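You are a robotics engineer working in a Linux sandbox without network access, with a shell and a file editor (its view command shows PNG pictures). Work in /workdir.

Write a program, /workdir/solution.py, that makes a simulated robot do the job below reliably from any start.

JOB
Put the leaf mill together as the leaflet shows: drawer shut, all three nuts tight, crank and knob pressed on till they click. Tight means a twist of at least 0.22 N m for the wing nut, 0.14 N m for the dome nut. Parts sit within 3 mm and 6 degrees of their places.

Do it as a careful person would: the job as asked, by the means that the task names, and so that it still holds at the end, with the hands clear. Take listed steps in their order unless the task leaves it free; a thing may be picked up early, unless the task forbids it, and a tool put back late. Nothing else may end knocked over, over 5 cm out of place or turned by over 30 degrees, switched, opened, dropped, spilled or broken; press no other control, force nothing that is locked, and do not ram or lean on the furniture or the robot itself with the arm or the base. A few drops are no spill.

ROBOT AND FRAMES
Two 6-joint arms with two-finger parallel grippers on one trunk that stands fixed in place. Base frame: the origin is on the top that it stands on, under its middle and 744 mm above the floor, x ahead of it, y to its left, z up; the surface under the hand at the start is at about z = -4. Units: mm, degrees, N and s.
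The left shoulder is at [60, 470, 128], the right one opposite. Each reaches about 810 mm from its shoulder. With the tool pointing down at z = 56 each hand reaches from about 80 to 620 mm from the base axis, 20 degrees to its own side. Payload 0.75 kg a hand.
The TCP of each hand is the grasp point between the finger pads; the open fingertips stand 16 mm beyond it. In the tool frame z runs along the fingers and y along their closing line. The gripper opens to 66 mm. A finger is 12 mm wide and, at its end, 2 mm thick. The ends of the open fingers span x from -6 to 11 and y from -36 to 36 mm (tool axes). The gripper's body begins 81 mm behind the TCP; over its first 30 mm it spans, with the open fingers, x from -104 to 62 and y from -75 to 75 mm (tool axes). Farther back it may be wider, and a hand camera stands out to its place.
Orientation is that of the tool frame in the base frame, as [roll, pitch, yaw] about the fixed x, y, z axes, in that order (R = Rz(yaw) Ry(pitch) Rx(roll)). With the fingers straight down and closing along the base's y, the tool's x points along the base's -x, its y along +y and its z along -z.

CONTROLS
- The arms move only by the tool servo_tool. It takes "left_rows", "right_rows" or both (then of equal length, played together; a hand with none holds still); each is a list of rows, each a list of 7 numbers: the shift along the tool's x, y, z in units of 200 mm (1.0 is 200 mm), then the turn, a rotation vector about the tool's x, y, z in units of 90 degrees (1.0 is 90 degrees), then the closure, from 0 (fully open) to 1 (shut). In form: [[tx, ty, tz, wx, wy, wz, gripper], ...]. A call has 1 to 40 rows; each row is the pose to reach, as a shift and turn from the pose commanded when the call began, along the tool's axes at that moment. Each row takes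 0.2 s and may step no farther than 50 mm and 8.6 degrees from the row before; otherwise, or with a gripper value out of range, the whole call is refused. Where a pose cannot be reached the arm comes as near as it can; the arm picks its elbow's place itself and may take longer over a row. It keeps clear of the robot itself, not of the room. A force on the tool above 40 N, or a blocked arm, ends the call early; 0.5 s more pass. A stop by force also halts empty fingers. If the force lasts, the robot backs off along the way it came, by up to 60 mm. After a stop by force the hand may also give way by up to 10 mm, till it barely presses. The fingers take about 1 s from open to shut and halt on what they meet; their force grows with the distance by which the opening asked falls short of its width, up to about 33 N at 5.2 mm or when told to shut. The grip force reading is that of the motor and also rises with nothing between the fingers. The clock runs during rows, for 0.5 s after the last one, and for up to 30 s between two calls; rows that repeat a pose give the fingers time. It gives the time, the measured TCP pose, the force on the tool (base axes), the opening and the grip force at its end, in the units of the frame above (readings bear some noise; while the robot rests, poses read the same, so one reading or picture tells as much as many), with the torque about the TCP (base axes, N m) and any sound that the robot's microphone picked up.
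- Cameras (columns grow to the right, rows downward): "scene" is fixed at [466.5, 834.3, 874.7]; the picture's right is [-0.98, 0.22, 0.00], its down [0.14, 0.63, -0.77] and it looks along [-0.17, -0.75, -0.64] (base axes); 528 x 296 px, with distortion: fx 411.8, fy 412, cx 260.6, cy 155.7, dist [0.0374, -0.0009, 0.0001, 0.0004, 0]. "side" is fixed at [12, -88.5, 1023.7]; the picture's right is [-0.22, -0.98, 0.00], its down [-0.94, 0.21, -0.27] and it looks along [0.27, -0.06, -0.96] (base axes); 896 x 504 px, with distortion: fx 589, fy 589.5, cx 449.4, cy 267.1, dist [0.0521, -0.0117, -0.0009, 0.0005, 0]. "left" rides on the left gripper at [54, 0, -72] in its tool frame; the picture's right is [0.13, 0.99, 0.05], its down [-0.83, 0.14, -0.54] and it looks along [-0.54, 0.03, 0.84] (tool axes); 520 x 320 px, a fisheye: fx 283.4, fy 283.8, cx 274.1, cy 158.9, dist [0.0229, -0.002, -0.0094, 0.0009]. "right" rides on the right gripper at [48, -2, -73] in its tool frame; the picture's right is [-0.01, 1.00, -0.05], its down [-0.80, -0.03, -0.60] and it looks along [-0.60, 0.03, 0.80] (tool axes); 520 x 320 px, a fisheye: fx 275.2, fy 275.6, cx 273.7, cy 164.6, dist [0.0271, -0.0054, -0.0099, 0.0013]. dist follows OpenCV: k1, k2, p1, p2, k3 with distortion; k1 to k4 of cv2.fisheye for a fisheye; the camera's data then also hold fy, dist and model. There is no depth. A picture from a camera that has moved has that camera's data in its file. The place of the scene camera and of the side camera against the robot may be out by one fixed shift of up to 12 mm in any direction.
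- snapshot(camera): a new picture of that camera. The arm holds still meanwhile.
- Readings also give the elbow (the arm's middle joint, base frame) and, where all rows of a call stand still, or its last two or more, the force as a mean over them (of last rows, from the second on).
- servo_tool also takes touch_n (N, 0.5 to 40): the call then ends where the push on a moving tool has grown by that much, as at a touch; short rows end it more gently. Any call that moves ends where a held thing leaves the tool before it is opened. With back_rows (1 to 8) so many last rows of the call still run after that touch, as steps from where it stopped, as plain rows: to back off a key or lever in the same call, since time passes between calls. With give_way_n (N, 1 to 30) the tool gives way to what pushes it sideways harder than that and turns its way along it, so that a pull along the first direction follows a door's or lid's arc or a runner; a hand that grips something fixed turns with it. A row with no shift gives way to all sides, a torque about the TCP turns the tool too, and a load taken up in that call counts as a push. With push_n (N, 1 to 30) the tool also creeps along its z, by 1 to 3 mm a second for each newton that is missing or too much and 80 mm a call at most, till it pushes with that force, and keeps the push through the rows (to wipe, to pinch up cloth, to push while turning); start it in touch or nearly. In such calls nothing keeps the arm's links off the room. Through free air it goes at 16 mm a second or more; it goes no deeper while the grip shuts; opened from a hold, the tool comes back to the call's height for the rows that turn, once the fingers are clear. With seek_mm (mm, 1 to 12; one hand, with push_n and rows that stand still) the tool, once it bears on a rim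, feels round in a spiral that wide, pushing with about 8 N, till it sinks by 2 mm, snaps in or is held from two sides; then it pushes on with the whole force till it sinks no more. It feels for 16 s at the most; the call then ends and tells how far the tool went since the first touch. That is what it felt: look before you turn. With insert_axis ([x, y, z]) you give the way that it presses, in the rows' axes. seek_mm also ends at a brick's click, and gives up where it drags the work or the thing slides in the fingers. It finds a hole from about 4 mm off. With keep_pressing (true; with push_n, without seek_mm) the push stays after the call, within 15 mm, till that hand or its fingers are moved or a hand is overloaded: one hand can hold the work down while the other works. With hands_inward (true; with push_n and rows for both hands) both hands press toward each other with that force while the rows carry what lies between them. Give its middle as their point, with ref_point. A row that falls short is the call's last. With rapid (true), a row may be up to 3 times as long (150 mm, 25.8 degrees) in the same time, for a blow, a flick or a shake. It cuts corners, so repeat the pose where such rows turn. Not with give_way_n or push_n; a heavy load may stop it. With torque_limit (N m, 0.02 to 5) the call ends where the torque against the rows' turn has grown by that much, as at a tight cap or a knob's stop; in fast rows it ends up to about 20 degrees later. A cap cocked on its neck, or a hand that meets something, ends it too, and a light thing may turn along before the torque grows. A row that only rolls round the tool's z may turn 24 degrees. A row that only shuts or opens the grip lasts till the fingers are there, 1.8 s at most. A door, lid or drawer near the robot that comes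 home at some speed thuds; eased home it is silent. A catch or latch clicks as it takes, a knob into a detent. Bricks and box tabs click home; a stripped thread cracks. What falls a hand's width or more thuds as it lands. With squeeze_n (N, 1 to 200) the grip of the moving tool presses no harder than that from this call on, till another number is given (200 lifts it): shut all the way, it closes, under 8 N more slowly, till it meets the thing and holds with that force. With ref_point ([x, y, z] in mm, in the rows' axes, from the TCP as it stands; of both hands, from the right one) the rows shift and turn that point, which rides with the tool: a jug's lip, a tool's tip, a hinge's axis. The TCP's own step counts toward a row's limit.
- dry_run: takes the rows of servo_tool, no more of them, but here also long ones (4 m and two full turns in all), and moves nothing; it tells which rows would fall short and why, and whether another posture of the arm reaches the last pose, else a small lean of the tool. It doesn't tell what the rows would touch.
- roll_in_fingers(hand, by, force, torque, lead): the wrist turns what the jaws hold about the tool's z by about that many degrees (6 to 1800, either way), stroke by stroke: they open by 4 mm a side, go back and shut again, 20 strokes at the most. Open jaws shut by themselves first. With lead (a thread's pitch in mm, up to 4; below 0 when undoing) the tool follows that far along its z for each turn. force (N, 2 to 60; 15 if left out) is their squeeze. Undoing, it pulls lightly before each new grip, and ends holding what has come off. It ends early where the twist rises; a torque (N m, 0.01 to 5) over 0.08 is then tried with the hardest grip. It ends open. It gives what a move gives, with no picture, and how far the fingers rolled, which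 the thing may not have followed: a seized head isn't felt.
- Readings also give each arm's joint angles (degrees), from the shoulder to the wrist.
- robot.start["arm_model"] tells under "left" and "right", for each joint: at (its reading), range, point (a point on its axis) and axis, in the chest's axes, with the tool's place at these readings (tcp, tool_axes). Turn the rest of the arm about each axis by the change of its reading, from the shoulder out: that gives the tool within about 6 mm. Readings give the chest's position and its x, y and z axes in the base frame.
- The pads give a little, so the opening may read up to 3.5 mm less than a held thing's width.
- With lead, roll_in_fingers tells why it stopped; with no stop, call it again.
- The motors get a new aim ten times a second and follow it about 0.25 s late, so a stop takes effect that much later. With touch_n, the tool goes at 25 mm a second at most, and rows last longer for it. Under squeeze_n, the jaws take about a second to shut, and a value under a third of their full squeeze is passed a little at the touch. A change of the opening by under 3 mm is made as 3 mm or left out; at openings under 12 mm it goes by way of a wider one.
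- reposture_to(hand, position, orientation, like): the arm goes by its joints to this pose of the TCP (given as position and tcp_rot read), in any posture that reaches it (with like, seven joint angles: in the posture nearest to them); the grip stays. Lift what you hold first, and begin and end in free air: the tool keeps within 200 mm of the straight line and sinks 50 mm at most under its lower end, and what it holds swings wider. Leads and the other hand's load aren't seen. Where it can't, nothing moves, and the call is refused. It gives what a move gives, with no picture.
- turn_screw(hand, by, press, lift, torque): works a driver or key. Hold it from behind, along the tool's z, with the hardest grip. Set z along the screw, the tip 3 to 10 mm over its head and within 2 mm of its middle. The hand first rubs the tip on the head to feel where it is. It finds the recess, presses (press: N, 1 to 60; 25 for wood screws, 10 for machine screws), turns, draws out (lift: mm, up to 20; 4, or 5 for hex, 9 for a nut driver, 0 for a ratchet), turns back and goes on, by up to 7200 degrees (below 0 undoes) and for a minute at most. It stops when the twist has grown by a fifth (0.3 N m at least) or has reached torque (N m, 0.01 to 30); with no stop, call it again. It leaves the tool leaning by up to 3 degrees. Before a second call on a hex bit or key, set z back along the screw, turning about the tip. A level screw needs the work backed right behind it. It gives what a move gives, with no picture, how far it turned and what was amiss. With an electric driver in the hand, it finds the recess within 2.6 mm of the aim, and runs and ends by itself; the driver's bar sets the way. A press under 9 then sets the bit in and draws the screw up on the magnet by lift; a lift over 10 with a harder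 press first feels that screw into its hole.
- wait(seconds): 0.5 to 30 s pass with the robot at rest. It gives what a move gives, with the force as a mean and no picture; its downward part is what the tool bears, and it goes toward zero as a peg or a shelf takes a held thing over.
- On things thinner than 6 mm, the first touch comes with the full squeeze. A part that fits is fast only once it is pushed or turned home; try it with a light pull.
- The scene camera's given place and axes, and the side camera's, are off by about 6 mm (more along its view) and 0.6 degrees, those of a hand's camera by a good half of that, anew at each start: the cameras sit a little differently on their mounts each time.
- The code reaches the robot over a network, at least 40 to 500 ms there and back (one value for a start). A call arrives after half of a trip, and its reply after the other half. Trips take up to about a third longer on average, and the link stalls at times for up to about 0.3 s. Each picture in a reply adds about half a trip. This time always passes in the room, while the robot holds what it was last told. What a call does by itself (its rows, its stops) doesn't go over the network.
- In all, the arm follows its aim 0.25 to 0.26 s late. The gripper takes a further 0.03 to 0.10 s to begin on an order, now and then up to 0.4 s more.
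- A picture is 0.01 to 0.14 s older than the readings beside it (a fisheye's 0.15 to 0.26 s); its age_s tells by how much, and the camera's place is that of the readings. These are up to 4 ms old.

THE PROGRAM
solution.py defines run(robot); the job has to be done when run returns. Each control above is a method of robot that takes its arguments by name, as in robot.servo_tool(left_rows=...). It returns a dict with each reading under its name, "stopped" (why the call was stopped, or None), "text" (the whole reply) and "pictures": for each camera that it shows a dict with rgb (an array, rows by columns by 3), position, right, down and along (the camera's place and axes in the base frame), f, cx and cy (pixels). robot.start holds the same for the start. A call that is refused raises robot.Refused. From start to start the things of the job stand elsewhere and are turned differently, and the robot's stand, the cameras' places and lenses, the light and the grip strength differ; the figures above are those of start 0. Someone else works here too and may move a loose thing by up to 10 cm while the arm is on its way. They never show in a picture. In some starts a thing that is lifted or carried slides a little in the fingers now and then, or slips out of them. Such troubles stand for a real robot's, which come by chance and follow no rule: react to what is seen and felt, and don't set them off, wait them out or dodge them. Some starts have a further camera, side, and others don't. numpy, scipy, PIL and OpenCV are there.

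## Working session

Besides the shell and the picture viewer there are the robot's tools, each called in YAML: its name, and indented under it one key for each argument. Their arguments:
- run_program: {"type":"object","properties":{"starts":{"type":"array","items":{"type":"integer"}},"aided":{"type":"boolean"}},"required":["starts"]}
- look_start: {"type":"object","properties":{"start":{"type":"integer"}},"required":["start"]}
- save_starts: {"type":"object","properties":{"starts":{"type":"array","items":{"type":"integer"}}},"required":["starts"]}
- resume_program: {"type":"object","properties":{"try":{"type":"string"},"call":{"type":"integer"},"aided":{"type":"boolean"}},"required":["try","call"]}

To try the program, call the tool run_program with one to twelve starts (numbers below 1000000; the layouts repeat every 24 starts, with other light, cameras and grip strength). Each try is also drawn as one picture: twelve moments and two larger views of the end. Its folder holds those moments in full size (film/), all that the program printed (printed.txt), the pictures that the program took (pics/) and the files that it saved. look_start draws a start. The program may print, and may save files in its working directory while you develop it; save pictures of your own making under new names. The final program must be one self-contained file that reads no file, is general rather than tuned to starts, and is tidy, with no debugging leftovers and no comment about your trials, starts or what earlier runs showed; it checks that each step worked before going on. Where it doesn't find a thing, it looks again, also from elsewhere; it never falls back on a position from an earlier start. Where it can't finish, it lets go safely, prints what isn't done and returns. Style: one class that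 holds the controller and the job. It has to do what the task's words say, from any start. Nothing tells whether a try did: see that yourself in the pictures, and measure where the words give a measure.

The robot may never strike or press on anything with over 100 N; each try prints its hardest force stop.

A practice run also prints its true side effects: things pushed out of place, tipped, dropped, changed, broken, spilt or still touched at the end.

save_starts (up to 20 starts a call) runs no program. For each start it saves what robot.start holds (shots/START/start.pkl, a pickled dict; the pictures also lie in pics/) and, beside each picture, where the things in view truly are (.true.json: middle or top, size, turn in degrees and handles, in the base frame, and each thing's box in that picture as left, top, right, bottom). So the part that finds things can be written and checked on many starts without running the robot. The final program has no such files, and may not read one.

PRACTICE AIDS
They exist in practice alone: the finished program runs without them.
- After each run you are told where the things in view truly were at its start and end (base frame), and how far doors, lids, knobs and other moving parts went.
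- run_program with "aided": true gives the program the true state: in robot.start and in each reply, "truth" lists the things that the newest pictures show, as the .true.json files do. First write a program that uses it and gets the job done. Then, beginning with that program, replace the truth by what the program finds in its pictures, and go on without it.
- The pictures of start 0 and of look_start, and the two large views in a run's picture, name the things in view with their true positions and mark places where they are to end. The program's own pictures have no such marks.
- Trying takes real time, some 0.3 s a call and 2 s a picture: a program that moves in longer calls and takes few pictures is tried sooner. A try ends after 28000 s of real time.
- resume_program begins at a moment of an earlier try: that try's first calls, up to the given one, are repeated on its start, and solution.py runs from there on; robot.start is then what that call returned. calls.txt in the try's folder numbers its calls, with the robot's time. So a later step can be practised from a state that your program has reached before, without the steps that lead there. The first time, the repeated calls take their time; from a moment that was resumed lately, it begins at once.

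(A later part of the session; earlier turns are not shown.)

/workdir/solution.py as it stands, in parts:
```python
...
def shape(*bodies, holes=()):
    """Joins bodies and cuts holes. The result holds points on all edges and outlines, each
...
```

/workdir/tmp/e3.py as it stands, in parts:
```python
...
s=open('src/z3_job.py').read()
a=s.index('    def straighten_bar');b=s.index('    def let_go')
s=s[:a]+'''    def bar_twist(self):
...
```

```bash
cd /workdir; ls runs/059_start109/film; ls runs/059_start109/pics | tail -6; cat ps.py; python - <<'E'
import glob, cv2, numpy as np
tiles=[]
for d in sorted(glob.glob('runs/058_start*')+glob.glob('runs/059_start*')):
    p=sorted(glob.glob(d+'/pics/*.png')+glob.glob(d+'/pics/*.jpg'), key=lambda s:int(s.split('/')[-1].split('_')[0]))
    im=cv2.imread(p[-1]); im=cv2.resize(im,(520,320))
    cv2.putText(im,d[-3:]+' '+p[-1].split('/')[-1],(5,20),0,0.6,(0,255,255),2)
    tiles.append(im)
cv2.imwrite('tmp/ends.png',np.vstack([np.hstack(tiles[i:i+3]) for i in range(0,12,3)]))
E
```

```text
00_0s.png
01_87s.png
02_152s.png
03_377s.png
04_579s.png
05_984s.png
06_1225s.png
07_1672s.png
08_2066s.png
09_2819s.png
10_3297s.png
11_3708s.png
976_right.json
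976_right.png
984_right.json
984_right.png
993_right.json
993_right.png
# ps.py RUNDIR first last [step] : sheet of the program's pictures; with 'l' lists camera places
import sys,glob,cv2,json,numpy as np
d='/workdir/runs/'+sys.argv[1];a,b=int(sys.argv[2]),int(sys.argv[3])
F=sorted((int(f.split('/')[-1].split('_')[0]),f) for f in glob.glob(d+'/pics/*.png'));F=[x for x in F if a<=x[0]<=b]
if sys.argv[-1]=='l':
    print(' '.join(f"{n}:{[round(x) for x in json.load(open(f[:-3]+'json'))['position']]}".replace(' ','') for n,f in F));sys.exit()
F=F[::int(sys.argv[4]) if len(sys.argv)>4 else 1];ims=[]
for n,f in F:
    im=cv2.resize(cv2.imread(f),(390,240),interpolation=cv2.INTER_AREA);cv2.putText(im,f"{n} {[round(x) for x in json.load(open(f[:-3]+'json'))['position']]}",(3,14),0,.5,(0,255,255));ims.append(im)
while len(ims)%4: ims.append(0*ims[0])
cv2.imwrite('/workdir/tmp/a.png',np.vstack([np.hstack(ims[i:i+4]) for i in range(0,len(ims),4)]))
```

View /workdir/tmp/ends.png

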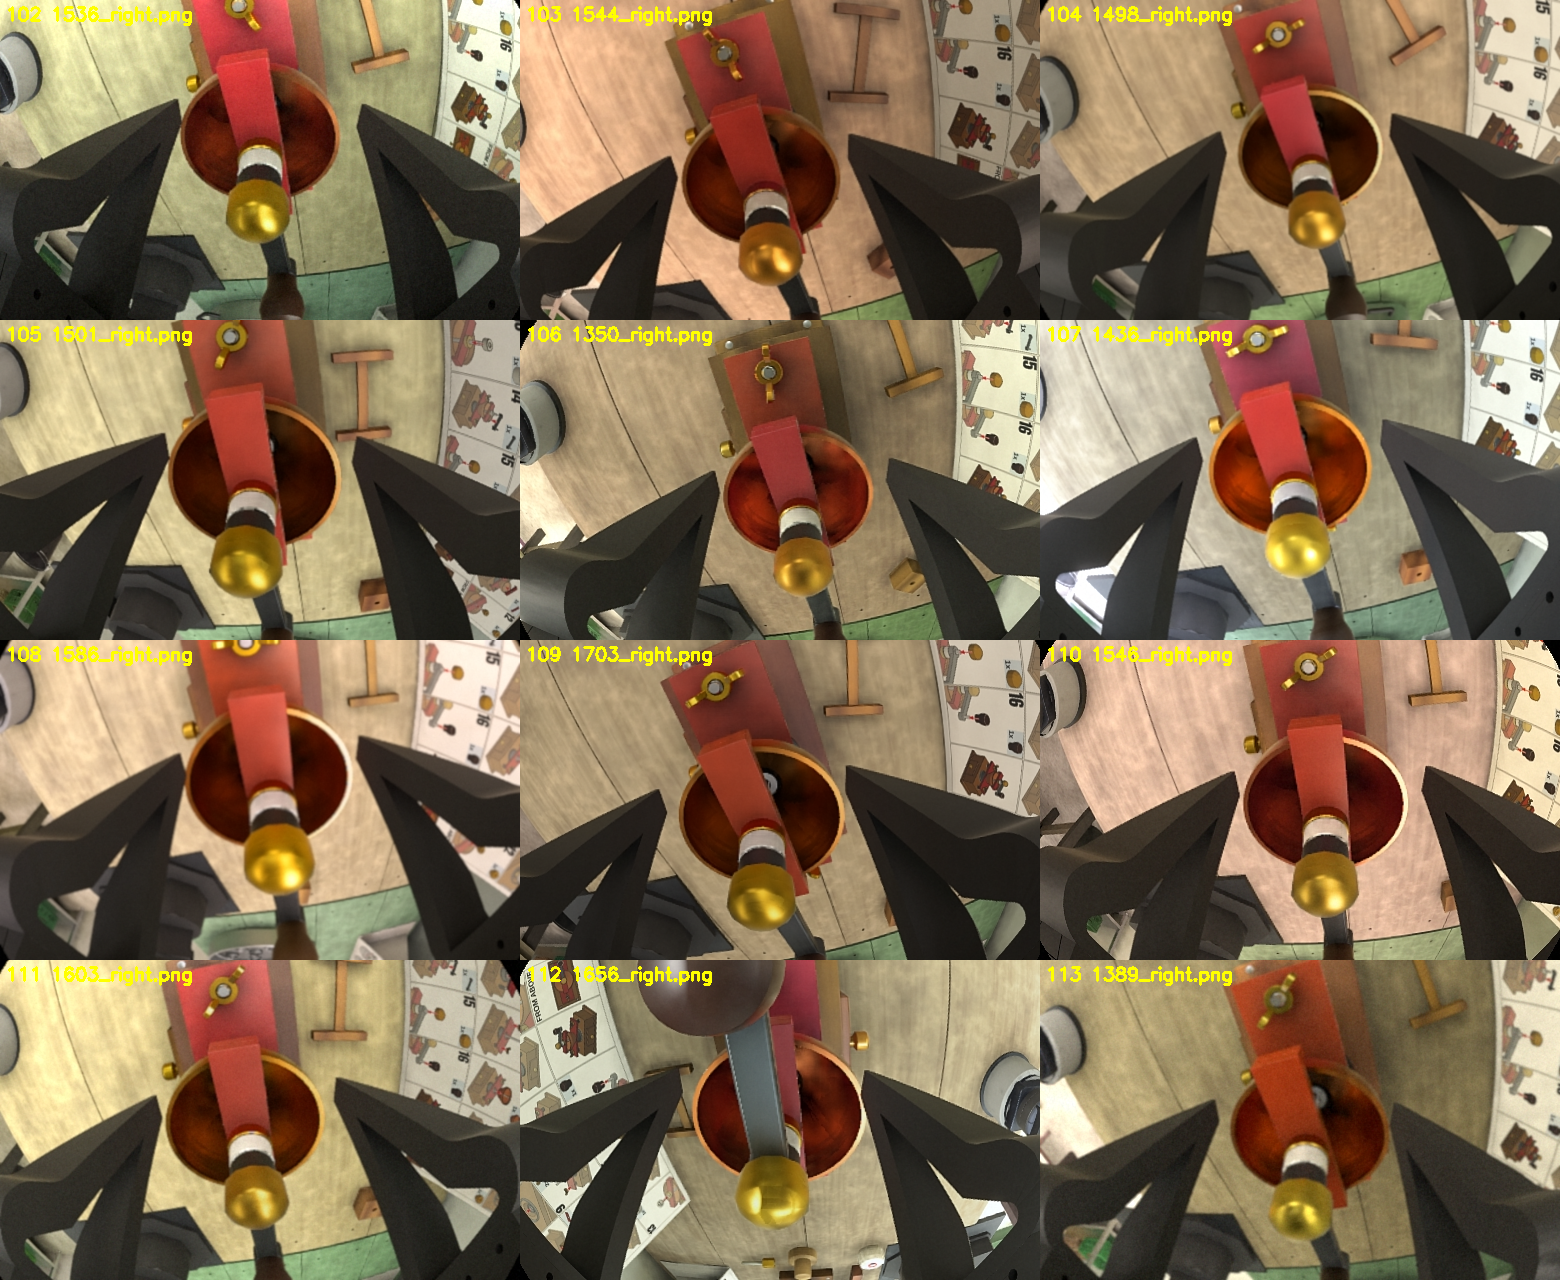

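```bash
cd /workdir && python - <<'E'
import glob, cv2, numpy as np
tiles=[]
for d in sorted(glob.glob('runs/058_start*')+glob.glob('runs/059_start*')):
    im=cv2.imread(sorted(glob.glob(d+'/film/11_*'))[0]); h,w=im.shape[:2]
    im=im[int(.18*h):int(.72*h),int(.40*w):int(.72*w)]
    im=cv2.resize(im,(380,360),interpolation=cv2.INTER_CUBIC)
    cv2.putText(im,d[-3:],(5,20),0,0.6,(0,255,255),2)
    tiles.append(im)
cv2.imwrite('tmp/ends2.png',np.vstack([np.hstack(tiles[i:i+4]) for i in range(0,12,4)]))
E
python ps.py 059_start109 0 2000 l; echo; grep -n "Lost(" solution.py
```

```text
0:[346,471,324] 0:[282,-344,331] 0:[-59,480,996] 0:[379,19,1194] 4:[380,144,287] 6:[338,66,289] 9:[166,3,287] 11:[133,100,338] 14:[243,170,279] 16:[270,177,343] 19:[392,134,282] 23:[456,265,313] 27:[248,204,275] 29:[92,188,292] 33:[234,317,310] 35:[322,336,324] 38:[252,398,379] 42:[462,-458,309] 44:[475,-324,336] 48:[356,-520,297] 52:[311,-436,312] 56:[288,-424,276] 60:[256,-300,289] 63:[312,-366,348] 65:[432,-322,288] 68:[423,-205,303] 70:[301,-217,276] 74:[198,-288,308] 77:[116,-184,277] 79:[130,-71,290] 82:[249,-165,343] 84:[400,-106,296] 88:[277,-2,284] 92:[306,-217,284] 96:[272,-274,200] 99:[452,-259,194] 104:[348,-114,199] 108:[367,-318,195] 111:[255,-207,200] 114:[228,4,126] 117:[169,-47,150] 119:[247,-36,121] 123:[240,40,125] 126:[184,-357,150] 129:[301,-458,117] 132:[289,-324,138] 136:[279,-534,116] 138:[345,-528,130] 141:[250,-374,122] 143:[285,-504,120] 146:[396,-506,126] 151:[248,96,119] 155:[279,122,118] 158:[287,65,119] 161:[361,194,119] 168:[75,-274,233] 170:[274,-400,225] 173:[171,-58,229] 176:[336,-246,213] 180:[148,-113,152] 186:[148,-114,126] 188:[213,-250,133] 222:[234,-208,166] 225:[315,-266,191] 228:[251,-373,129] 235:[251,-374,115] 238:[324,-243,176] 272:[285,-234,171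] 275:[362,-291,167] 279:[404,-543,236] 281:[491,-632,231] 283:[464,-591,252] 290:[464,-590,188] 292:[463,-590,207] 296:[374,-256,258] 411:[405,-544,233] 414:[520,-626,230] 416:[468,-596,250] 424:[468,-597,184] 426:[468,-597,203] 430:[375,-256,259] 447:[290,-263,296] 449:[392,-292,292] 451:[290,-263,295] 454:[391,-290,292] 457:[244,-408,105] 462:[244,-409,91] 467:[290,-252,293] 487:[268,-239,180] 490:[367,-306,176] 493:[290,-263,296] 495:[392,-290,291] 499:[326,-487,105] 506:[327,-490,86] 511:[302,-266,290] 549:[262,-239,180] 552:[366,-311,178] 556:[214,-184,229] 558:[427,-78,224] 561:[118,2,262] 566:[286,149,125] 571:[285,149,107] 582:[230,-41,136] 587:[230,-43,117] 590:[322,-172,232] 606:[288,-109,189] 609:[331,-171,207] 613:[165,-39,135] 618:[167,-40,117] 622:[323,-318,230] 640:[297,-329,185] 643:[390,-356,184] 647:[290,-263,296] 649:[391,-291,291] 653:[478,-79,103] 658:[477,-77,89] 662:[355,-288,281] 696:[276,-273,234] 698:[400,-307,228] 701:[290,-264,297] 703:[392,-290,293] 710:[212,-184,229] 712:[427,-78,225] 716:[117,1,262] 721:[390,146,119] 730:[390,143,100] 740:[253,-51,127] 745:[253,-50,103] 749:[320,-171,222] 762:[321,-161,228] 769:[396,-151,222] 777:[397,-147,222] 787:[396,-150,221] 795:[397,-146,220] 804:[396,-151,220] 812:[398,-146,219] 822:[395,-151,218] 830:[397,-148,216] 839:[396,-151,217] 848:[398,-147,216] 857:[395,-150,216] 866:[398,-147,214] 873:[312,-140,220] 887:[286,-108,219] 890:[319,-190,231] 892:[290,-262,297] 894:[391,-291,291] 897:[315,-48,127] 902:[316,-48,103] 906:[319,-307,220] 916:[320,-317,222] 923:[394,-328,218] 932:[396,-324,218] 941:[394,-328,216] 949:[397,-324,216] 958:[393,-328,215] 966:[397,-324,214] 976:[394,-328,214] 984:[397,-324,214] 993:[393,-328,212] 1001:[397,-324,213] 1011:[394,-328,211] 1019:[396,-325,210] 1026:[317,-295,217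] 1042:[284,-306,218] 1045:[338,-235,231] 1048:[280,-237,298] 1050:[325,-143,296] 1053:[406,-60,163] 1058:[407,-58,141] 1067:[247,-95,208] 1070:[479,-199,201] 1073:[255,15,208] 1076:[314,-187,206] 1079:[462,-326,153] 1082:[402,-216,186] 1085:[556,-233,151] 1088:[197,-290,142] 1091:[211,-132,141] 1095:[400,-316,203] 1100:[370,151,336] 1102:[321,83,345] 1104:[160,6,344] 1106:[130,97,355] 1108:[240,160,353] 1111:[270,171,351] 1113:[382,136,356] 1116:[458,260,353] 1119:[249,198,351] 1121:[89,183,349] 1124:[235,309,356] 1126:[326,332,348] 1128:[258,396,378] 1130:[449,-470,353] 1132:[473,-336,355] 1135:[353,-526,355] 1138:[309,-440,357] 1141:[287,-427,349] 1144:[254,-303,354] 1147:[310,-375,357] 1149:[434,-331,350] 1151:[406,-230,354] 1154:[303,-227,359] 1157:[199,-292,353] 1159:[121,-193,357] 1161:[136,-80,356] 1163:[256,-174,356] 1165:[403,-123,348] 1168:[282,-14,360] 1171:[309,-225,352] 1176:[344,119,153] 1179:[339,-17,152] 1182:[480,139,154] 1186:[278,-236,297] 1188:[364,-298,291] 1194:[398,119,188] 1199:[395,120,144] 1210:[186,-143,208] 1212:[127,58,207] 1215:[397,-119,202] 1219:[302,75,251] 1222:[218,-93,158] 1225:[302,91,155] 1228:[183,36,159] 1230:[199,-32,159] 1236:[198,-33,136] 1240:[279,-224,338] 1260:[287,-264,256] 1263:[394,-295,250] 1265:[289,-263,298] 1267:[391,-291,292] 1270:[382,-406,120] 1275:[380,-406,103] 1278:[355,-260,296] 1292:[284,-267,278] 1294:[394,-298,274] 1296:[291,-263,297] 1298:[390,-291,292] 1301:[186,-347,122] 1307:[187,-346,109] 1311:[355,-260,310] 1348:[295,-260,267] 1350:[389,-287,263] 1352:[289,-262,296] 1354:[391,-290,292] 1357:[277,-397,116] 1364:[276,-399,105] 1368:[318,-203,308] 1386:[285,-234,277] 1388:[326,-148,278] 1390:[278,-237,298] 1392:[324,-142,296] 1395:[515,-392,133] 1400:[513,-393,97] 1403:[353,-260,302] 1432:[278,-316,320] 1434:[402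,-347,315] 1437:[277,-314,318] 1439:[402,-347,313] 1454:[274,-233,318] 1457:[346,-78,318] 1460:[279,-238,297] 1463:[352,-136,297] 1470:[347,-50,164] 1476:[201,-468,124] 1481:[201,-468,102] 1485:[331,-252,307] 1587:[283,-236,307] 1589:[364,-294,302] 1591:[299,-257,317] 1593:[426,-247,312] 1609:[263,-284,319] 1612:[350,-159,318] 1615:[327,-447,138] 1620:[325,-447,116] 1625:[358,-344,320] 1633:[278,-315,318] 1636:[400,-346,313] 1639:[300,-339,324] 1641:[393,-366,319] 1653:[278,-180,282] 1655:[382,-133,277] 1668:[278,-179,280] 1670:[382,-134,275] 1673:[262,-285,318] 1676:[383,-162,318] 1685:[278,-315,319] 1688:[401,-347,313] 1697:[263,-284,319] 1699:[317,-168,318] 1701:[278,-182,283] 1703:[384,-133,277]

967:class Lost(Trouble):
1419:                    raise Lost(thing)
1514:            raise Lost(thing)
1519:            raise Trouble(f"the {thing.name} isn't between the fingers") if len(thing.tried) % 2 else Lost(thing)
1536:            raise Lost(thing)
1730:            raise Lost(thing)
1791:            raise Lost(spindle)
2054:                    raise Lost(nut)
```

View /workdir/tmp/ends2.png

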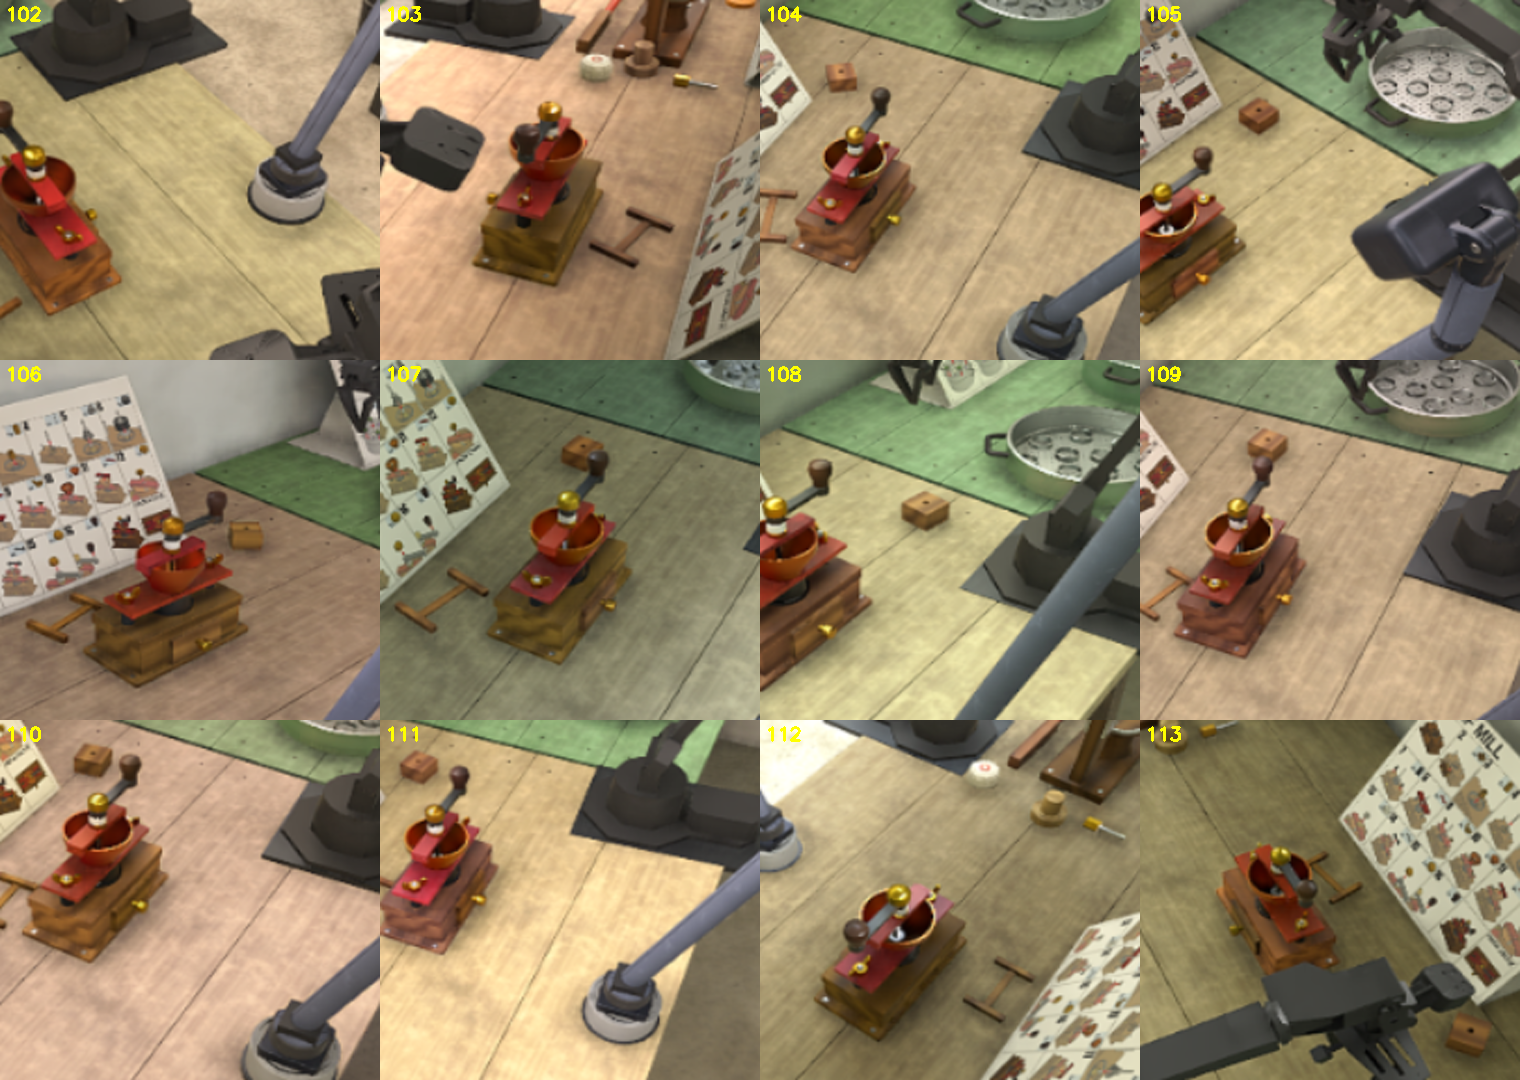

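```bash
cd /workdir && python - <<'E'
import glob, cv2, json, numpy as np
d='runs/059_start109'
ims=[]
for n in (283,292,296,411,416,426,430,447,1053,1058,1067,1073,1179,1194,1199,1210,1215,1222,1230,1236):
    f=glob.glob(f'{d}/pics/{n:03d}_*.png')[0]
    im=cv2.resize(cv2.imread(f),(390,240),interpolation=cv2.INTER_AREA);cv2.putText(im,str(n),(3,14),0,.5,(0,255,255));ims.append(im)
cv2.imwrite('tmp/a.png',np.vstack([np.hstack(ims[i:i+4]) for i in range(0,len(ims),4)]))
E
sed -n 1405,1420p solution.py; sed -n 1490,1540p solution.py; grep -n "def fit_spindle" -A48 solution.py
```

```text
        moves = pose(np.outer(np.arange(-60, 61), spindle.pose[:3, 2]))
        best = moves[agreement(spindle, spindle.pose, views, self.neighbours(spindle, spindle.pose), moves).argmax()] @ spindle.pose
        spindle.pose = max(best, best @ pose(EZ * SPINDLE_LENGTH * self.scale, turn(EX * 180)), key=jump)

    def check_place(self, spot, radius, left_out):
        """Makes sure that nothing has been moved on to a place: the loose things round it are where they were."""
        near = [thing for thing in self.things if thing.kind.grasps and not thing.on_mill and thing is not left_out
                and length((thing.pose[:3, 3] - spot)[:2]) < 100 + radius + thing.form.radius]
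        self.make_way_for(arm := self.nearer_arm(spot))
        views = self.look_at(arm, spot, 3, 300) if near else []
        for thing in near:
            if self.likeness(thing, thing.pose, nearest_views(thing, thing.pose, views, 2)) < 0.25:
                self.make_way_for(arm := self.nearer_arm(thing.pose[:3, 3]))
                if not self.refit(thing, self.look_at(arm, thing.pose[:3, 3], 1, 170 + thing.form.radius)):
                    raise Lost(thing)

        Without a step, the goal is another place on the table."""
        clearance, options = self.room(thing), []
        period, rise = (step.period, (step.stops[0] - step.z) * self.scale + 12) if step else (thing.kind.period, 45)
        for grasp in grasps or thing.kind.grasps:
            if step and grasp.spare and not thing.on_mill:
                continue
            merit, start = self.stance(arm, thing, grasp, thing.pose, thing.kind.period, clearance, 45)
            if np.isfinite(merit):
                more, end = self.stance(arm, thing, grasp, goal, period, clearance, rise)
                if step and step.name == "drawer":
                    more = min(more, self.stance(arm, thing, grasp, goal @ pose(EX * 48), period, clearance, rise)[0])
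                options.append((merit + more - abs(grasp.lean) / 10 - 3 * grasp.spare, grasp, start, end))
        merit, *choice = max(options, key=lambda option: option[0], default=[-np.inf])
        return choice if np.isfinite(merit) else None

    def grip(self, arm, thing, grasp):
        """Looks at a thing from close by and closes the fingers on it."""
        hand, width = hand_on(grasp, thing.scale), grasp.width * thing.scale
        arm.closure = max(0.0, 1 - (width + 2 * grasp.gap) / 66)
        above = (thing.form.skin - grasp.point) @ thing.pose[2, :3] * thing.scale
        thing.tried.append(thing.pose @ hand)
        self.travel(arm, shifted(thing.pose @ hand, EZ * (above.max() + 25)))
        if not thing.on_mill and not self.refit(thing, [self.look(arm)]) and not self.refit(
                thing, self.look_at(arm, thing.pose[:3, 3], 2, 140 + thing.form.radius)):
            raise Lost(thing)
        self.settle(arm, shifted(thing.pose @ hand, EZ * (above.max() + 5)), 1.2)
        self.settle(arm, shifted(thing.pose @ hand, EZ * 0.3), 0.8)
        self.open_to(arm, 0)
        if abs(arm.opening - width + 0.8) > 2.5:
            raise Trouble(f"the {thing.name} isn't between the fingers") if len(thing.tried) % 2 else Lost(thing)
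        thing.tried.pop()
        arm.load, arm.grip, arm.held_width, arm.slipped = thing, inverse(arm.tool) @ thing.pose, arm.opening, False
        arm.grip[1, 3], arm.rest = inverse(hand)[1, 3], resting(thing, thing.pose[:3, :3])

    def take(self, arm, thing, grasp):
        self.make_way_for(arm)
        self.grip(arm, thing, grasp)
        for _ in range(2 if thing.name == "spindle" else 1):
            self.glide(arm, shifted(arm.tool, EZ * 20), 6)
            self.check_load(arm)
            self.check_grip(arm)

    def check_load(self, arm):
        if arm.slipped or arm.opening < min(2.5, arm.held_width / 2):
            thing, arm.load = arm.load, None
            thing.pose = arm.tool @ arm.grip
            raise Lost(thing)

    def release(self, arm, gap=5.0, rise=30.0):
        """Lets go and lifts the hand off."""
        if arm.load:
1787:    def fit_spindle(self, step):
1788-        """Sets the spindle in its foot bearing. The hand's height tells whether it is home."""
1789-        arm, spindle = self.right, step.thing
1790-        if not spindle.on_mill and spindle.pose[2, 2] > 0.9 and self.find_spindle() < 0.21:
1791-            raise Lost(spindle)
1792-        if (goal := self.bring(step)) is not None:
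1793-            self.ease_in(step, goal)
1794-        high = self.in_mill(arm.tool @ arm.grip)[2] - step.z
1795-        if high < -2.2 - step.tries / 2:
1796-            spindle.on_mill, step.tries = False, step.tries + 1
1797-            self.glide(arm, shifted(arm.tool, EZ * 40), 6)
1798-            raise Trouble("the spindle has gone down beside its bearing")
1799-        self.press(0 * EZ)
1800-        self.release(arm, 4, 38)
1801-        if high > 3 + 0.4 * step.tries or not self.is_seated(step):
1802-            raise Trouble("the spindle isn't home")
1803-
1804-    def fit_knob(self, step):
1805-        """Sets the knob on its pin and squeezes it home against the crank's underside, which spares the spindle."""
1806-        arm, knob = self.right, step.thing
1807-        self.turn_crank(0, 5)
1808-        if not knob.on_mill or not self.is_seated(step, 8):
1809-            self.bring(step)
1810-            self.release(arm, 4, 35)
1811-            self.find_crank()
1812-            step.tight = 4.5  # let go, it slides down as far as its catch
1813-            knob.pose = shifted(self.goal_of(step), EZ * step.tight)
1814-            if not self.is_seated(step, 8):
1815-                raise Trouble("the knob sticks on its pin")
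1816-        if not self.clicked:
1817-            middle = apply(self.named("crank").pose, np.array([0, -CRANK_THROW, 23]) * self.scale)
1818-            level = pose(middle, self.mill.pose[:3, :3] @ hand_axes(90, 90) @ turn(EZ * 90)) @ pose(EZ * 10 - PAD)
1819-            arm.closure = 0.0
1820-            self.travel(arm, level @ pose(EZ * -50))
1821-            try:
1822-                self.settle(arm, level @ pose(EZ * -30), 1.5)
1823-                self.settle(arm, level, 1)
1824-                self.open_to(arm, 0)
1825-                for force in (4, 8, 0):
1826-                    if not self.clicked or not force:
1827-                        self.press(-EZ * force, level)
1828-                squeezed = arm.opening / self.scale
1829-            finally:
1830-                self.open_to(arm, 66)
1831-                self.glide(arm, level @ pose(EZ * -50))
1832-            if not self.clicked and (step.tries < 2 or abs(squeezed - 44.6) > 1.5):
1833-                raise Trouble("the knob hasn't clicked")
1834-        knob.pose = self.goal_of(step)
1835-
```

View /workdir/tmp/a.png

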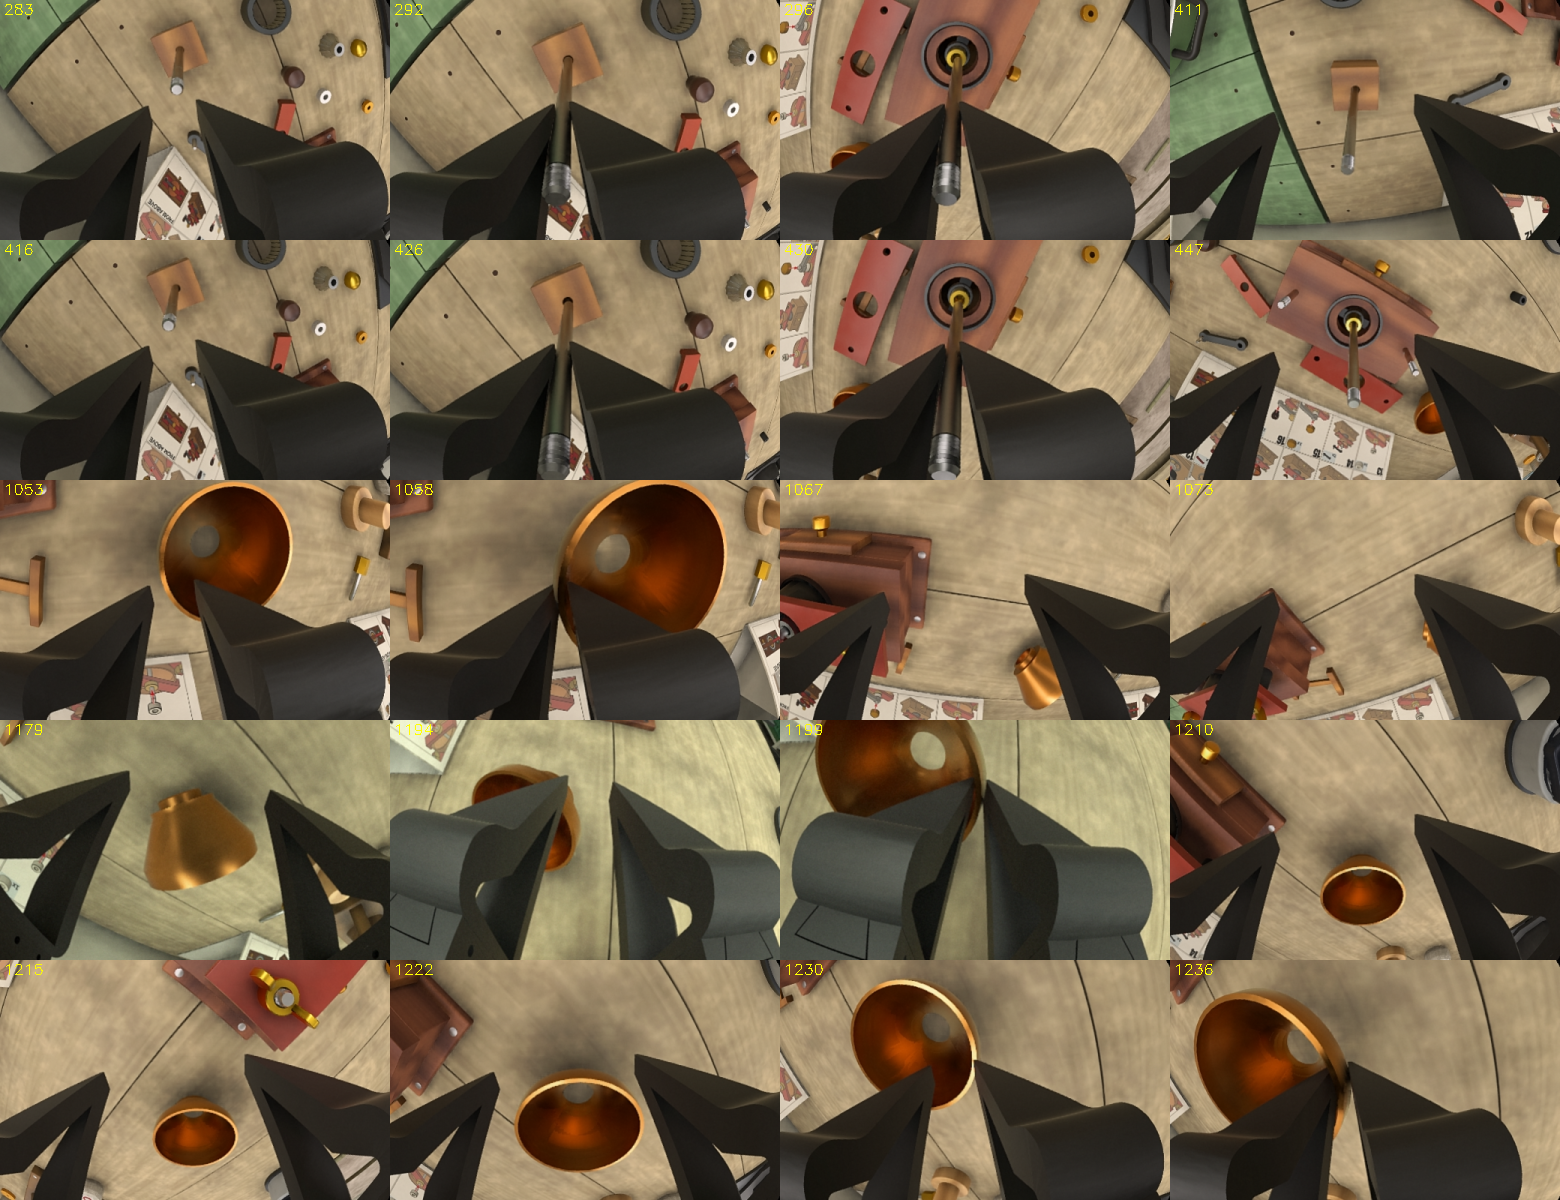

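run_program:
  starts: [114,115,116,117,118,119]

```text
start 114: the program ran to its end; ended at 3365 s after 1369 calls; force stops 0; side effects: none; picture: runs/060_start114/film.png
truly, at the start (base frame, mm): powder drawer middle [170.0, -21.0, 15.0], turned -80.0 degrees; foot bearing middle [52.0, -165.0, 5.0], turned -77.0 degrees; spindle middle [434.0, -476.0, 66.0], turned -144.0 degrees; cone burr middle [294.0, 191.0, 6.0], turned -88.0 degrees; ring burr middle [70.0, -332.0, 7.0], turned -122.0 degrees; spacer middle [166.0, 66.0, 7.0], turned -68.0 degrees; spacer middle [190.0, 144.0, 7.0], turned -94.0 degrees; clamp plate middle [410.0, -113.0, 9.0], turned 114.0 degrees; copper hopper middle [437.0, 91.0, 20.0], turned -89.0 degrees; bearing bar middle [285.0, -364.0, 1.0], turned -127.0 degrees; flanged bush middle [246.0, -306.0, 1.0], turned -121.0 degrees; nylon collar middle [206.0, -297.0, -1.0], turned -54.0 degrees; wing nut middle [361.0, 55.0, 3.0], turned -102.0 degrees; wing nut middle [154.0, -229.0, 3.0], turned -128.0 degrees; crank middle [374.0, -359.0, 8.0], turned -132.0 degrees; dome nut middle [171.0, -397.0, 3.0], turned -99.0 degrees
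truly, at the end (base frame, mm): powder drawer middle [268.0, -165.0, 26.0], turned -97.0 degrees; foot bearing middle [286.0, -167.0, 60.0], turned -110.0 degrees; spindle middle [286.0, -167.0, 122.0], turned 97.0 degrees; cone burr middle [286.0, -167.0, 84.0], turned -127.0 degrees; ring burr middle [287.0, -167.0, 75.0], turned 81.0 degrees; spacer middle [278.0, -236.0, 75.0], turned -105.0 degrees; spacer middle [294.0, -98.0, 75.0], turned -100.0 degrees; clamp plate middle [286.0, -166.0, 92.0], turned 83.0 degrees; copper hopper middle [287.0, -166.0, 116.0], turned -128.0 degrees; bearing bar middle [286.0, -167.0, 142.0], turned -99.0 degrees; flanged bush middle [285.0, -167.0, 150.0], turned 40.0 degrees; nylon collar middle [285.0, -167.0, 163.0], turned -8.0 degrees; wing nut middle [294.0, -98.0, 106.0], turned 90.0 degrees; wing nut middle [278.0, -236.0, 106.0], turned -74.0 degrees; crank middle [282.0, -204.0, 184.0], turned -95.0 degrees; dome nut middle [285.0, -167.0, 190.0], turned -62.0 degrees
The mill is put together: wing nut at 0.61 N m, wing nut at 0.48 N m, crank clicked, dome nut at 0.30 N m, knob clicked.

start 115: the program ran to its end; ended at 3171 s after 1468 calls; force stops 0; side effects: none; picture: runs/060_start115/film.png
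truly, at the start (base frame, mm): powder drawer middle [208.0, 32.0, 23.0], turned -77.0 degrees; foot bearing middle [160.0, 178.0, 12.0], turned -134.0 degrees; spindle middle [435.0, -477.0, 80.0], turned -39.0 degrees; cone burr middle [91.0, -234.0, 13.0], turned -142.0 degrees; ring burr middle [216.0, -448.0, 14.0], turned -109.0 degrees; spacer middle [387.0, 146.0, 14.0], turned -100.0 degrees; spacer middle [169.0, -287.0, 14.0], turned -77.0 degrees; clamp plate middle [432.0, -153.0, 16.0], turned 75.0 degrees; copper hopper middle [474.0, 107.0, 29.0], turned -124.0 degrees; bearing bar middle [381.0, -323.0, 8.0], turned -103.0 degrees; flanged bush middle [307.0, -331.0, 7.0], turned -92.0 degrees; nylon collar middle [172.0, -348.0, 6.0], turned -99.0 degrees; wing nut middle [320.0, 141.0, 10.0], turned -90.0 degrees; wing nut middle [349.0, 64.0, 10.0], turned -115.0 degrees; crank middle [449.0, -347.0, 16.0], turned -88.0 degrees; dome nut middle [210.0, -329.0, 10.0], turned -99.0 degrees
truly, at the end (base frame, mm): powder drawer middle [299.0, -139.0, 36.0], turned -95.0 degrees; foot bearing middle [319.0, -142.0, 74.0], turned -155.0 degrees; spindle middle [319.0, -142.0, 141.0], turned -165.0 degrees; cone burr middle [319.0, -141.0, 99.0], turned 151.0 degrees; ring burr middle [319.0, -141.0, 90.0], turned -174.0 degrees; spacer middle [327.0, -64.0, 90.0], turned -136.0 degrees; spacer middle [312.0, -219.0, 90.0], turned -98.0 degrees; clamp plate middle [319.0, -140.0, 109.0], turned -95.0 degrees; copper hopper middle [319.0, -141.0, 135.0], turned -142.0 degrees; bearing bar middle [319.0, -141.0, 164.0], turned -97.0 degrees; flanged bush middle [319.0, -141.0, 173.0], turned -36.0 degrees; nylon collar middle [319.0, -141.0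, 187.0], turned -36.0 degrees; wing nut middle [327.0, -65.0, 123.0], turned 27.0 degrees; wing nut middle [312.0, -218.0, 123.0], turned 70.0 degrees; crank middle [315.0, -182.0, 210.0], turned -96.0 degrees; dome nut middle [319.0, -142.0, 216.0], turned -48.0 degrees
The mill is put together: wing nut at 0.45 N m, wing nut at 0.56 N m, crank clicked, dome nut at 0.29 N m, knob clicked.

start 116: the program ran to its end; ended at 3287 s after 1521 calls; force stops 1, the hardest at 40 N; side effects: none; picture: runs/060_start116/film.png
truly, at the start (base frame, mm): powder drawer middle [209.0, 73.0, 22.0], turned -107.0 degrees; foot bearing middle [134.0, -184.0, 10.0], turned -114.0 degrees; spindle middle [529.0, -402.0, 80.0], turned -109.0 degrees; cone burr middle [206.0, -188.0, 11.0], turned -93.0 degrees; ring burr middle [138.0, -322.0, 12.0], turned -90.0 degrees; spacer middle [308.0, 95.0, 12.0], turned -79.0 degrees; spacer middle [129.0, 193.0, 12.0], turned -55.0 degrees; clamp plate middle [432.0, -30.0, 14.0], turned -80.0 degrees; copper hopper middle [402.0, 135.0, 28.0], turned -108.0 degrees; bearing bar middle [356.0, -283.0, 6.0], turned -63.0 degrees; flanged bush middle [212.0, -102.0, 5.0], turned -42.0 degrees; nylon collar middle [268.0, -285.0, 4.0], turned -71.0 degrees; wing nut middle [304.0, 226.0, 9.0], turned -91.0 degrees; wing nut middle [287.0, 154.0, 9.0], turned -108.0 degrees; crank middle [461.0, -268.0, 14.0], turned -109.0 degrees; dome nut middle [222.0, -341.0, 8.0], turned -77.0 degrees
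truly, at the end (base frame, mm): powder drawer middle [300.0, -94.0, 34.0], turned -92.0 degrees; foot bearing middle [321.0, -95.0, 74.0], turned -140.0 degrees; spindle middle [321.0, -95.0, 143.0], turned -62.0 degrees; cone burr middle [321.0, -94.0, 100.0], turned -65.0 degrees; ring burr middle [320.0, -95.0, 91.0], turned 44.0 degrees; spacer middle [318.0, -175.0, 91.0], turned -127.0 degrees; spacer middle [323.0, -16.0, 91.0], turned -71.0 degrees; clamp plate middle [322.0, -95.0, 110.0], turned -92.0 degrees; copper hopper middle [321.0, -95.0, 137.0], turned -129.0 degrees; bearing bar middle [320.0, -94.0, 167.0], turned 86.0 degrees; flanged bush middle [320.0, -95.0, 176.0], turned -57.0 degrees; nylon collar middle [321.0, -95.0, 190.0], turned -10.0 degrees; wing nut middle [323.0, -16.0, 125.0], turned -42.0 degrees; wing nut middle [319.0, -174.0, 125.0], turned -53.0 degrees; crank middle [320.0, -138.0, 213.0], turned -91.0 degrees; dome nut middle [320.0, -96.0, 221.0], turned -133.0 degrees
Trouble: the hopper isn't home.
The mill is put together: wing nut at 0.47 N m, wing nut at 0.63 N m, crank clicked, dome nut at 0.30 N m, knob clicked.

start 117: the program ran to its end; ended at 3557 s after 1458 calls; force stops 0; side effects: none; picture: runs/060_start117/film.png
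truly, at the start (base frame, mm): powder drawer middle [204.0, -16.0, 21.0], turned -86.0 degrees; foot bearing middle [143.0, -219.0, 11.0], turned -109.0 degrees; spindle middle [314.0, -520.0, 72.0], turned 171.0 degrees; cone burr middle [184.0, -344.0, 12.0], turned -99.0 degrees; ring burr middle [72.0, -330.0, 13.0], turned -137.0 degrees; spacer middle [261.0, 129.0, 13.0], turned -103.0 degrees; spacer middle [342.0, 208.0, 13.0], turned -138.0 degrees; clamp plate middle [442.0, -125.0, 16.0], turned -91.0 degrees; copper hopper middle [473.0, 73.0, 26.0], turned -95.0 degrees; bearing bar middle [337.0, -329.0, 7.0], turned -93.0 degrees; flanged bush middle [397.0, -167.0, 7.0], turned -74.0 degrees; nylon collar middle [175.0, -266.0, 5.0], turned -77.0 degrees; wing nut middle [205.0, 85.0, 9.0], turned -57.0 degrees; wing nut middle [339.0, 150.0, 9.0], turned -81.0 degrees; crank middle [445.0, -280.0, 14.0], turned -67.0 degrees; dome nut middle [275.0, -398.0, 9.0], turned -106.0 degrees
truly, at the end (base frame, mm): powder drawer middle [293.0, -137.0, 32.0], turned -95.0 degrees; foot bearing middle [311.0, -140.0, 66.0], turned -141.0 degrees; spindle middle [312.0, -141.0, 127.0], turned -116.0 degrees; cone burr middle [312.0, -140.0, 90.0], turned 150.0 degrees; ring burr middle [311.0, -139.0, 81.0], turned 70.0 degrees; spacer middle [305.0, -209.0, 81.0], turned -137.0 degrees; spacer middle [318.0, -70.0, 81.0], turned -171.0 degrees; clamp plate middle [311.0, -139.0, 98.0], turned -95.0 degrees; copper hopper middle [311.0, -139.0, 122.0], turned -116.0 degrees; bearing bar middle [311.0, -141.0, 148.0], turned -94.0 degrees; flanged bush middle [312.0, -141.0, 156.0], turned -20.0 degrees; nylon collar middle [312.0, -141.0, 169.0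], turned -128.0 degrees; wing nut middle [305.0, -209.0, 111.0], turned 45.0 degrees; wing nut middle [317.0, -70.0, 111.0], turned 55.0 degrees; crank middle [309.0, -178.0, 189.0], turned -95.0 degrees; dome nut middle [312.0, -142.0, 195.0], turned 170.0 degrees
Trouble: the dome nut isn't where it was.
The mill is put together: wing nut at 0.43 N m, wing nut at 0.47 N m, crank clicked, dome nut at 0.28 N m, knob clicked.

start 118: the program ran to its end; ended at 3680 s after 1679 calls; force stops 0; side effects: none; picture: runs/060_start118/film.png
truly, at the start (base frame, mm): powder drawer middle [163.0, -4.0, 18.0], turned -85.0 degrees; foot bearing middle [355.0, -438.0, 8.0], turned -112.0 degrees; spindle middle [518.0, -326.0, 71.0], turned 149.0 degrees; cone burr middle [256.0, -318.0, 9.0], turned -113.0 degrees; ring burr middle [171.0, -350.0, 10.0], turned -45.0 degrees; spacer middle [192.0, 225.0, 10.0], turned -58.0 degrees; spacer middle [119.0, 209.0, 10.0], turned -46.0 degrees; clamp plate middle [417.0, -123.0, 13.0], turned 82.0 degrees; copper hopper middle [419.0, 48.0, 24.0], turned -86.0 degrees; bearing bar middle [375.0, -286.0, 4.0], turned -114.0 degrees; flanged bush middle [244.0, -191.0, 4.0], turned -96.0 degrees; nylon collar middle [178.0, -212.0, 2.0], turned -79.0 degrees; wing nut middle [288.0, 110.0, 7.0], turned -88.0 degrees; wing nut middle [443.0, 159.0, 7.0], turned -107.0 degrees; crank middle [442.0, -308.0, 12.0], turned -73.0 degrees; dome nut middle [283.0, -381.0, 6.0], turned -135.0 degrees
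truly, at the end (base frame, mm): powder drawer middle [301.0, -78.0, 30.0], turned -91.0 degrees; foot bearing middle [319.0, -79.0, 65.0], turned -66.0 degrees; spindle middle [320.0, -80.0, 128.0], turned 176.0 degrees; cone burr middle [320.0, -79.0, 89.0], turned -68.0 degrees; ring burr middle [319.0, -79.0, 80.0], turned 91.0 degrees; spacer middle [320.0, -8.0, 80.0], turned -105.0 degrees; spacer middle [318.0, -150.0, 80.0], turned -75.0 degrees; clamp plate middle [319.0, -78.0, 97.0], turned 90.0 degrees; copper hopper middle [318.0, -79.0, 122.0], turned -41.0 degrees; bearing bar middle [319.0, -80.0, 149.0], turned -89.0 degrees; flanged bush middle [320.0, -80.0, 157.0], turned 98.0 degrees; nylon collar middle [320.0, -80.0, 170.0], turned -83.0 degrees; wing nut middle [318.0, -150.0, 111.0], turned 54.0 degrees; wing nut middle [320.0, -8.0, 111.0], turned -100.0 degrees; crank middle [319.0, -119.0, 190.0], turned -91.0 degrees; dome nut middle [320.0, -81.0, 197.0], turned 109.0 degrees
Trouble: the ring burr isn't home.
Trouble: the spacer isn't where it was.
Trouble: the hand was stopped on its way.
Trouble: the clamp plate isn't where it was.
Trouble: the hand was stopped on its way.
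Trouble: the wing nut isn't where it was.
Trouble: the flanged bush isn't home.
The mill is put together: wing nut at 0.46 N m, wing nut at 0.42 N m, crank clicked, dome nut at 0.39 N m, knob clicked.

start 119: the program ran to its end; ended at 4313 s after 1750 calls; force stops 0; side effects: none; picture: runs/060_start119/film.png
truly, at the start (base frame, mm): powder drawer middle [197.0, 52.0, 18.0], turned -72.0 degrees; foot bearing middle [175.0, -252.0, 7.0], turned -100.0 degrees; spindle middle [543.0, -405.0, 72.0], turned 91.0 degrees; cone burr middle [88.0, -225.0, 8.0], turned -43.0 degrees; ring burr middle [158.0, -368.0, 9.0], turned -87.0 degrees; spacer middle [317.0, 81.0, 9.0], turned -79.0 degrees; spacer middle [224.0, 138.0, 9.0], turned -114.0 degrees; clamp plate middle [437.0, -140.0, 10.0], turned 88.0 degrees; copper hopper middle [446.0, 88.0, 23.0], turned -71.0 degrees; bearing bar middle [377.0, -339.0, 3.0], turned -87.0 degrees; flanged bush middle [285.0, -359.0, 2.0], turned -98.0 degrees; nylon collar middle [250.0, -311.0, 1.0], turned -132.0 degrees; wing nut middle [326.0, 134.0, 5.0], turned -102.0 degrees; wing nut middle [352.0, 208.0, 5.0], turned -98.0 degrees; crank middle [448.0, -373.0, 11.0], turned -73.0 degrees; dome nut middle [306.0, -453.0, 5.0], turned -78.0 degrees
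truly, at the end (base frame, mm): powder drawer middle [316.0, -138.0, 29.0], turned -93.0 degrees; foot bearing middle [335.0, -139.0, 66.0], turned -119.0 degrees; spindle middle [335.0, -140.0, 131.0], turned 101.0 degrees; cone burr middle [335.0, -139.0, 91.0], turned -32.0 degrees; ring burr middle [335.0, -139.0, 82.0], turned 150.0 degrees; spacer middle [332.0, -213.0, 82.0], turned -128.0 degrees; spacer middle [338.0, -65.0, 82.0], turned -156.0 degrees; clamp plate middle [335.0, -139.0, 100.0], turned 87.0 degrees; copper hopper middle [336.0, -138.0, 125.0], turned -119.0 degrees; bearing bar middle [335.0, -140.0, 154.0], turned -92.0 degrees; flanged bush middle [335.0, -140.0, 162.0], turned -27.0 degrees; nylon collar middle [335.0, -140.0, 175.0], turned -63.0 degrees; wing nut middle [332.0, -214.0, 114.0], turned -125.0 degrees; wing nut middle [339.0, -65.0, 114.0], turned -113.0 degrees; crank middle [333.0, -180.0, 197.0], turned -92.0 degrees; dome nut middle [335.0, -141.0, 204.0], turned -158.0 degrees
Trouble: the drawer doesn't go in.
Trouble: the hand was stopped on its way.
Trouble: the spacer isn't where it was.
Trouble: the hand was stopped on its way.
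Trouble: the dome nut isn't where it was.
The mill is put together: wing nut at 0.50 N m, wing nut at 0.58 N m, crank clicked, dome nut at 0.28 N m, knob clicked.
```

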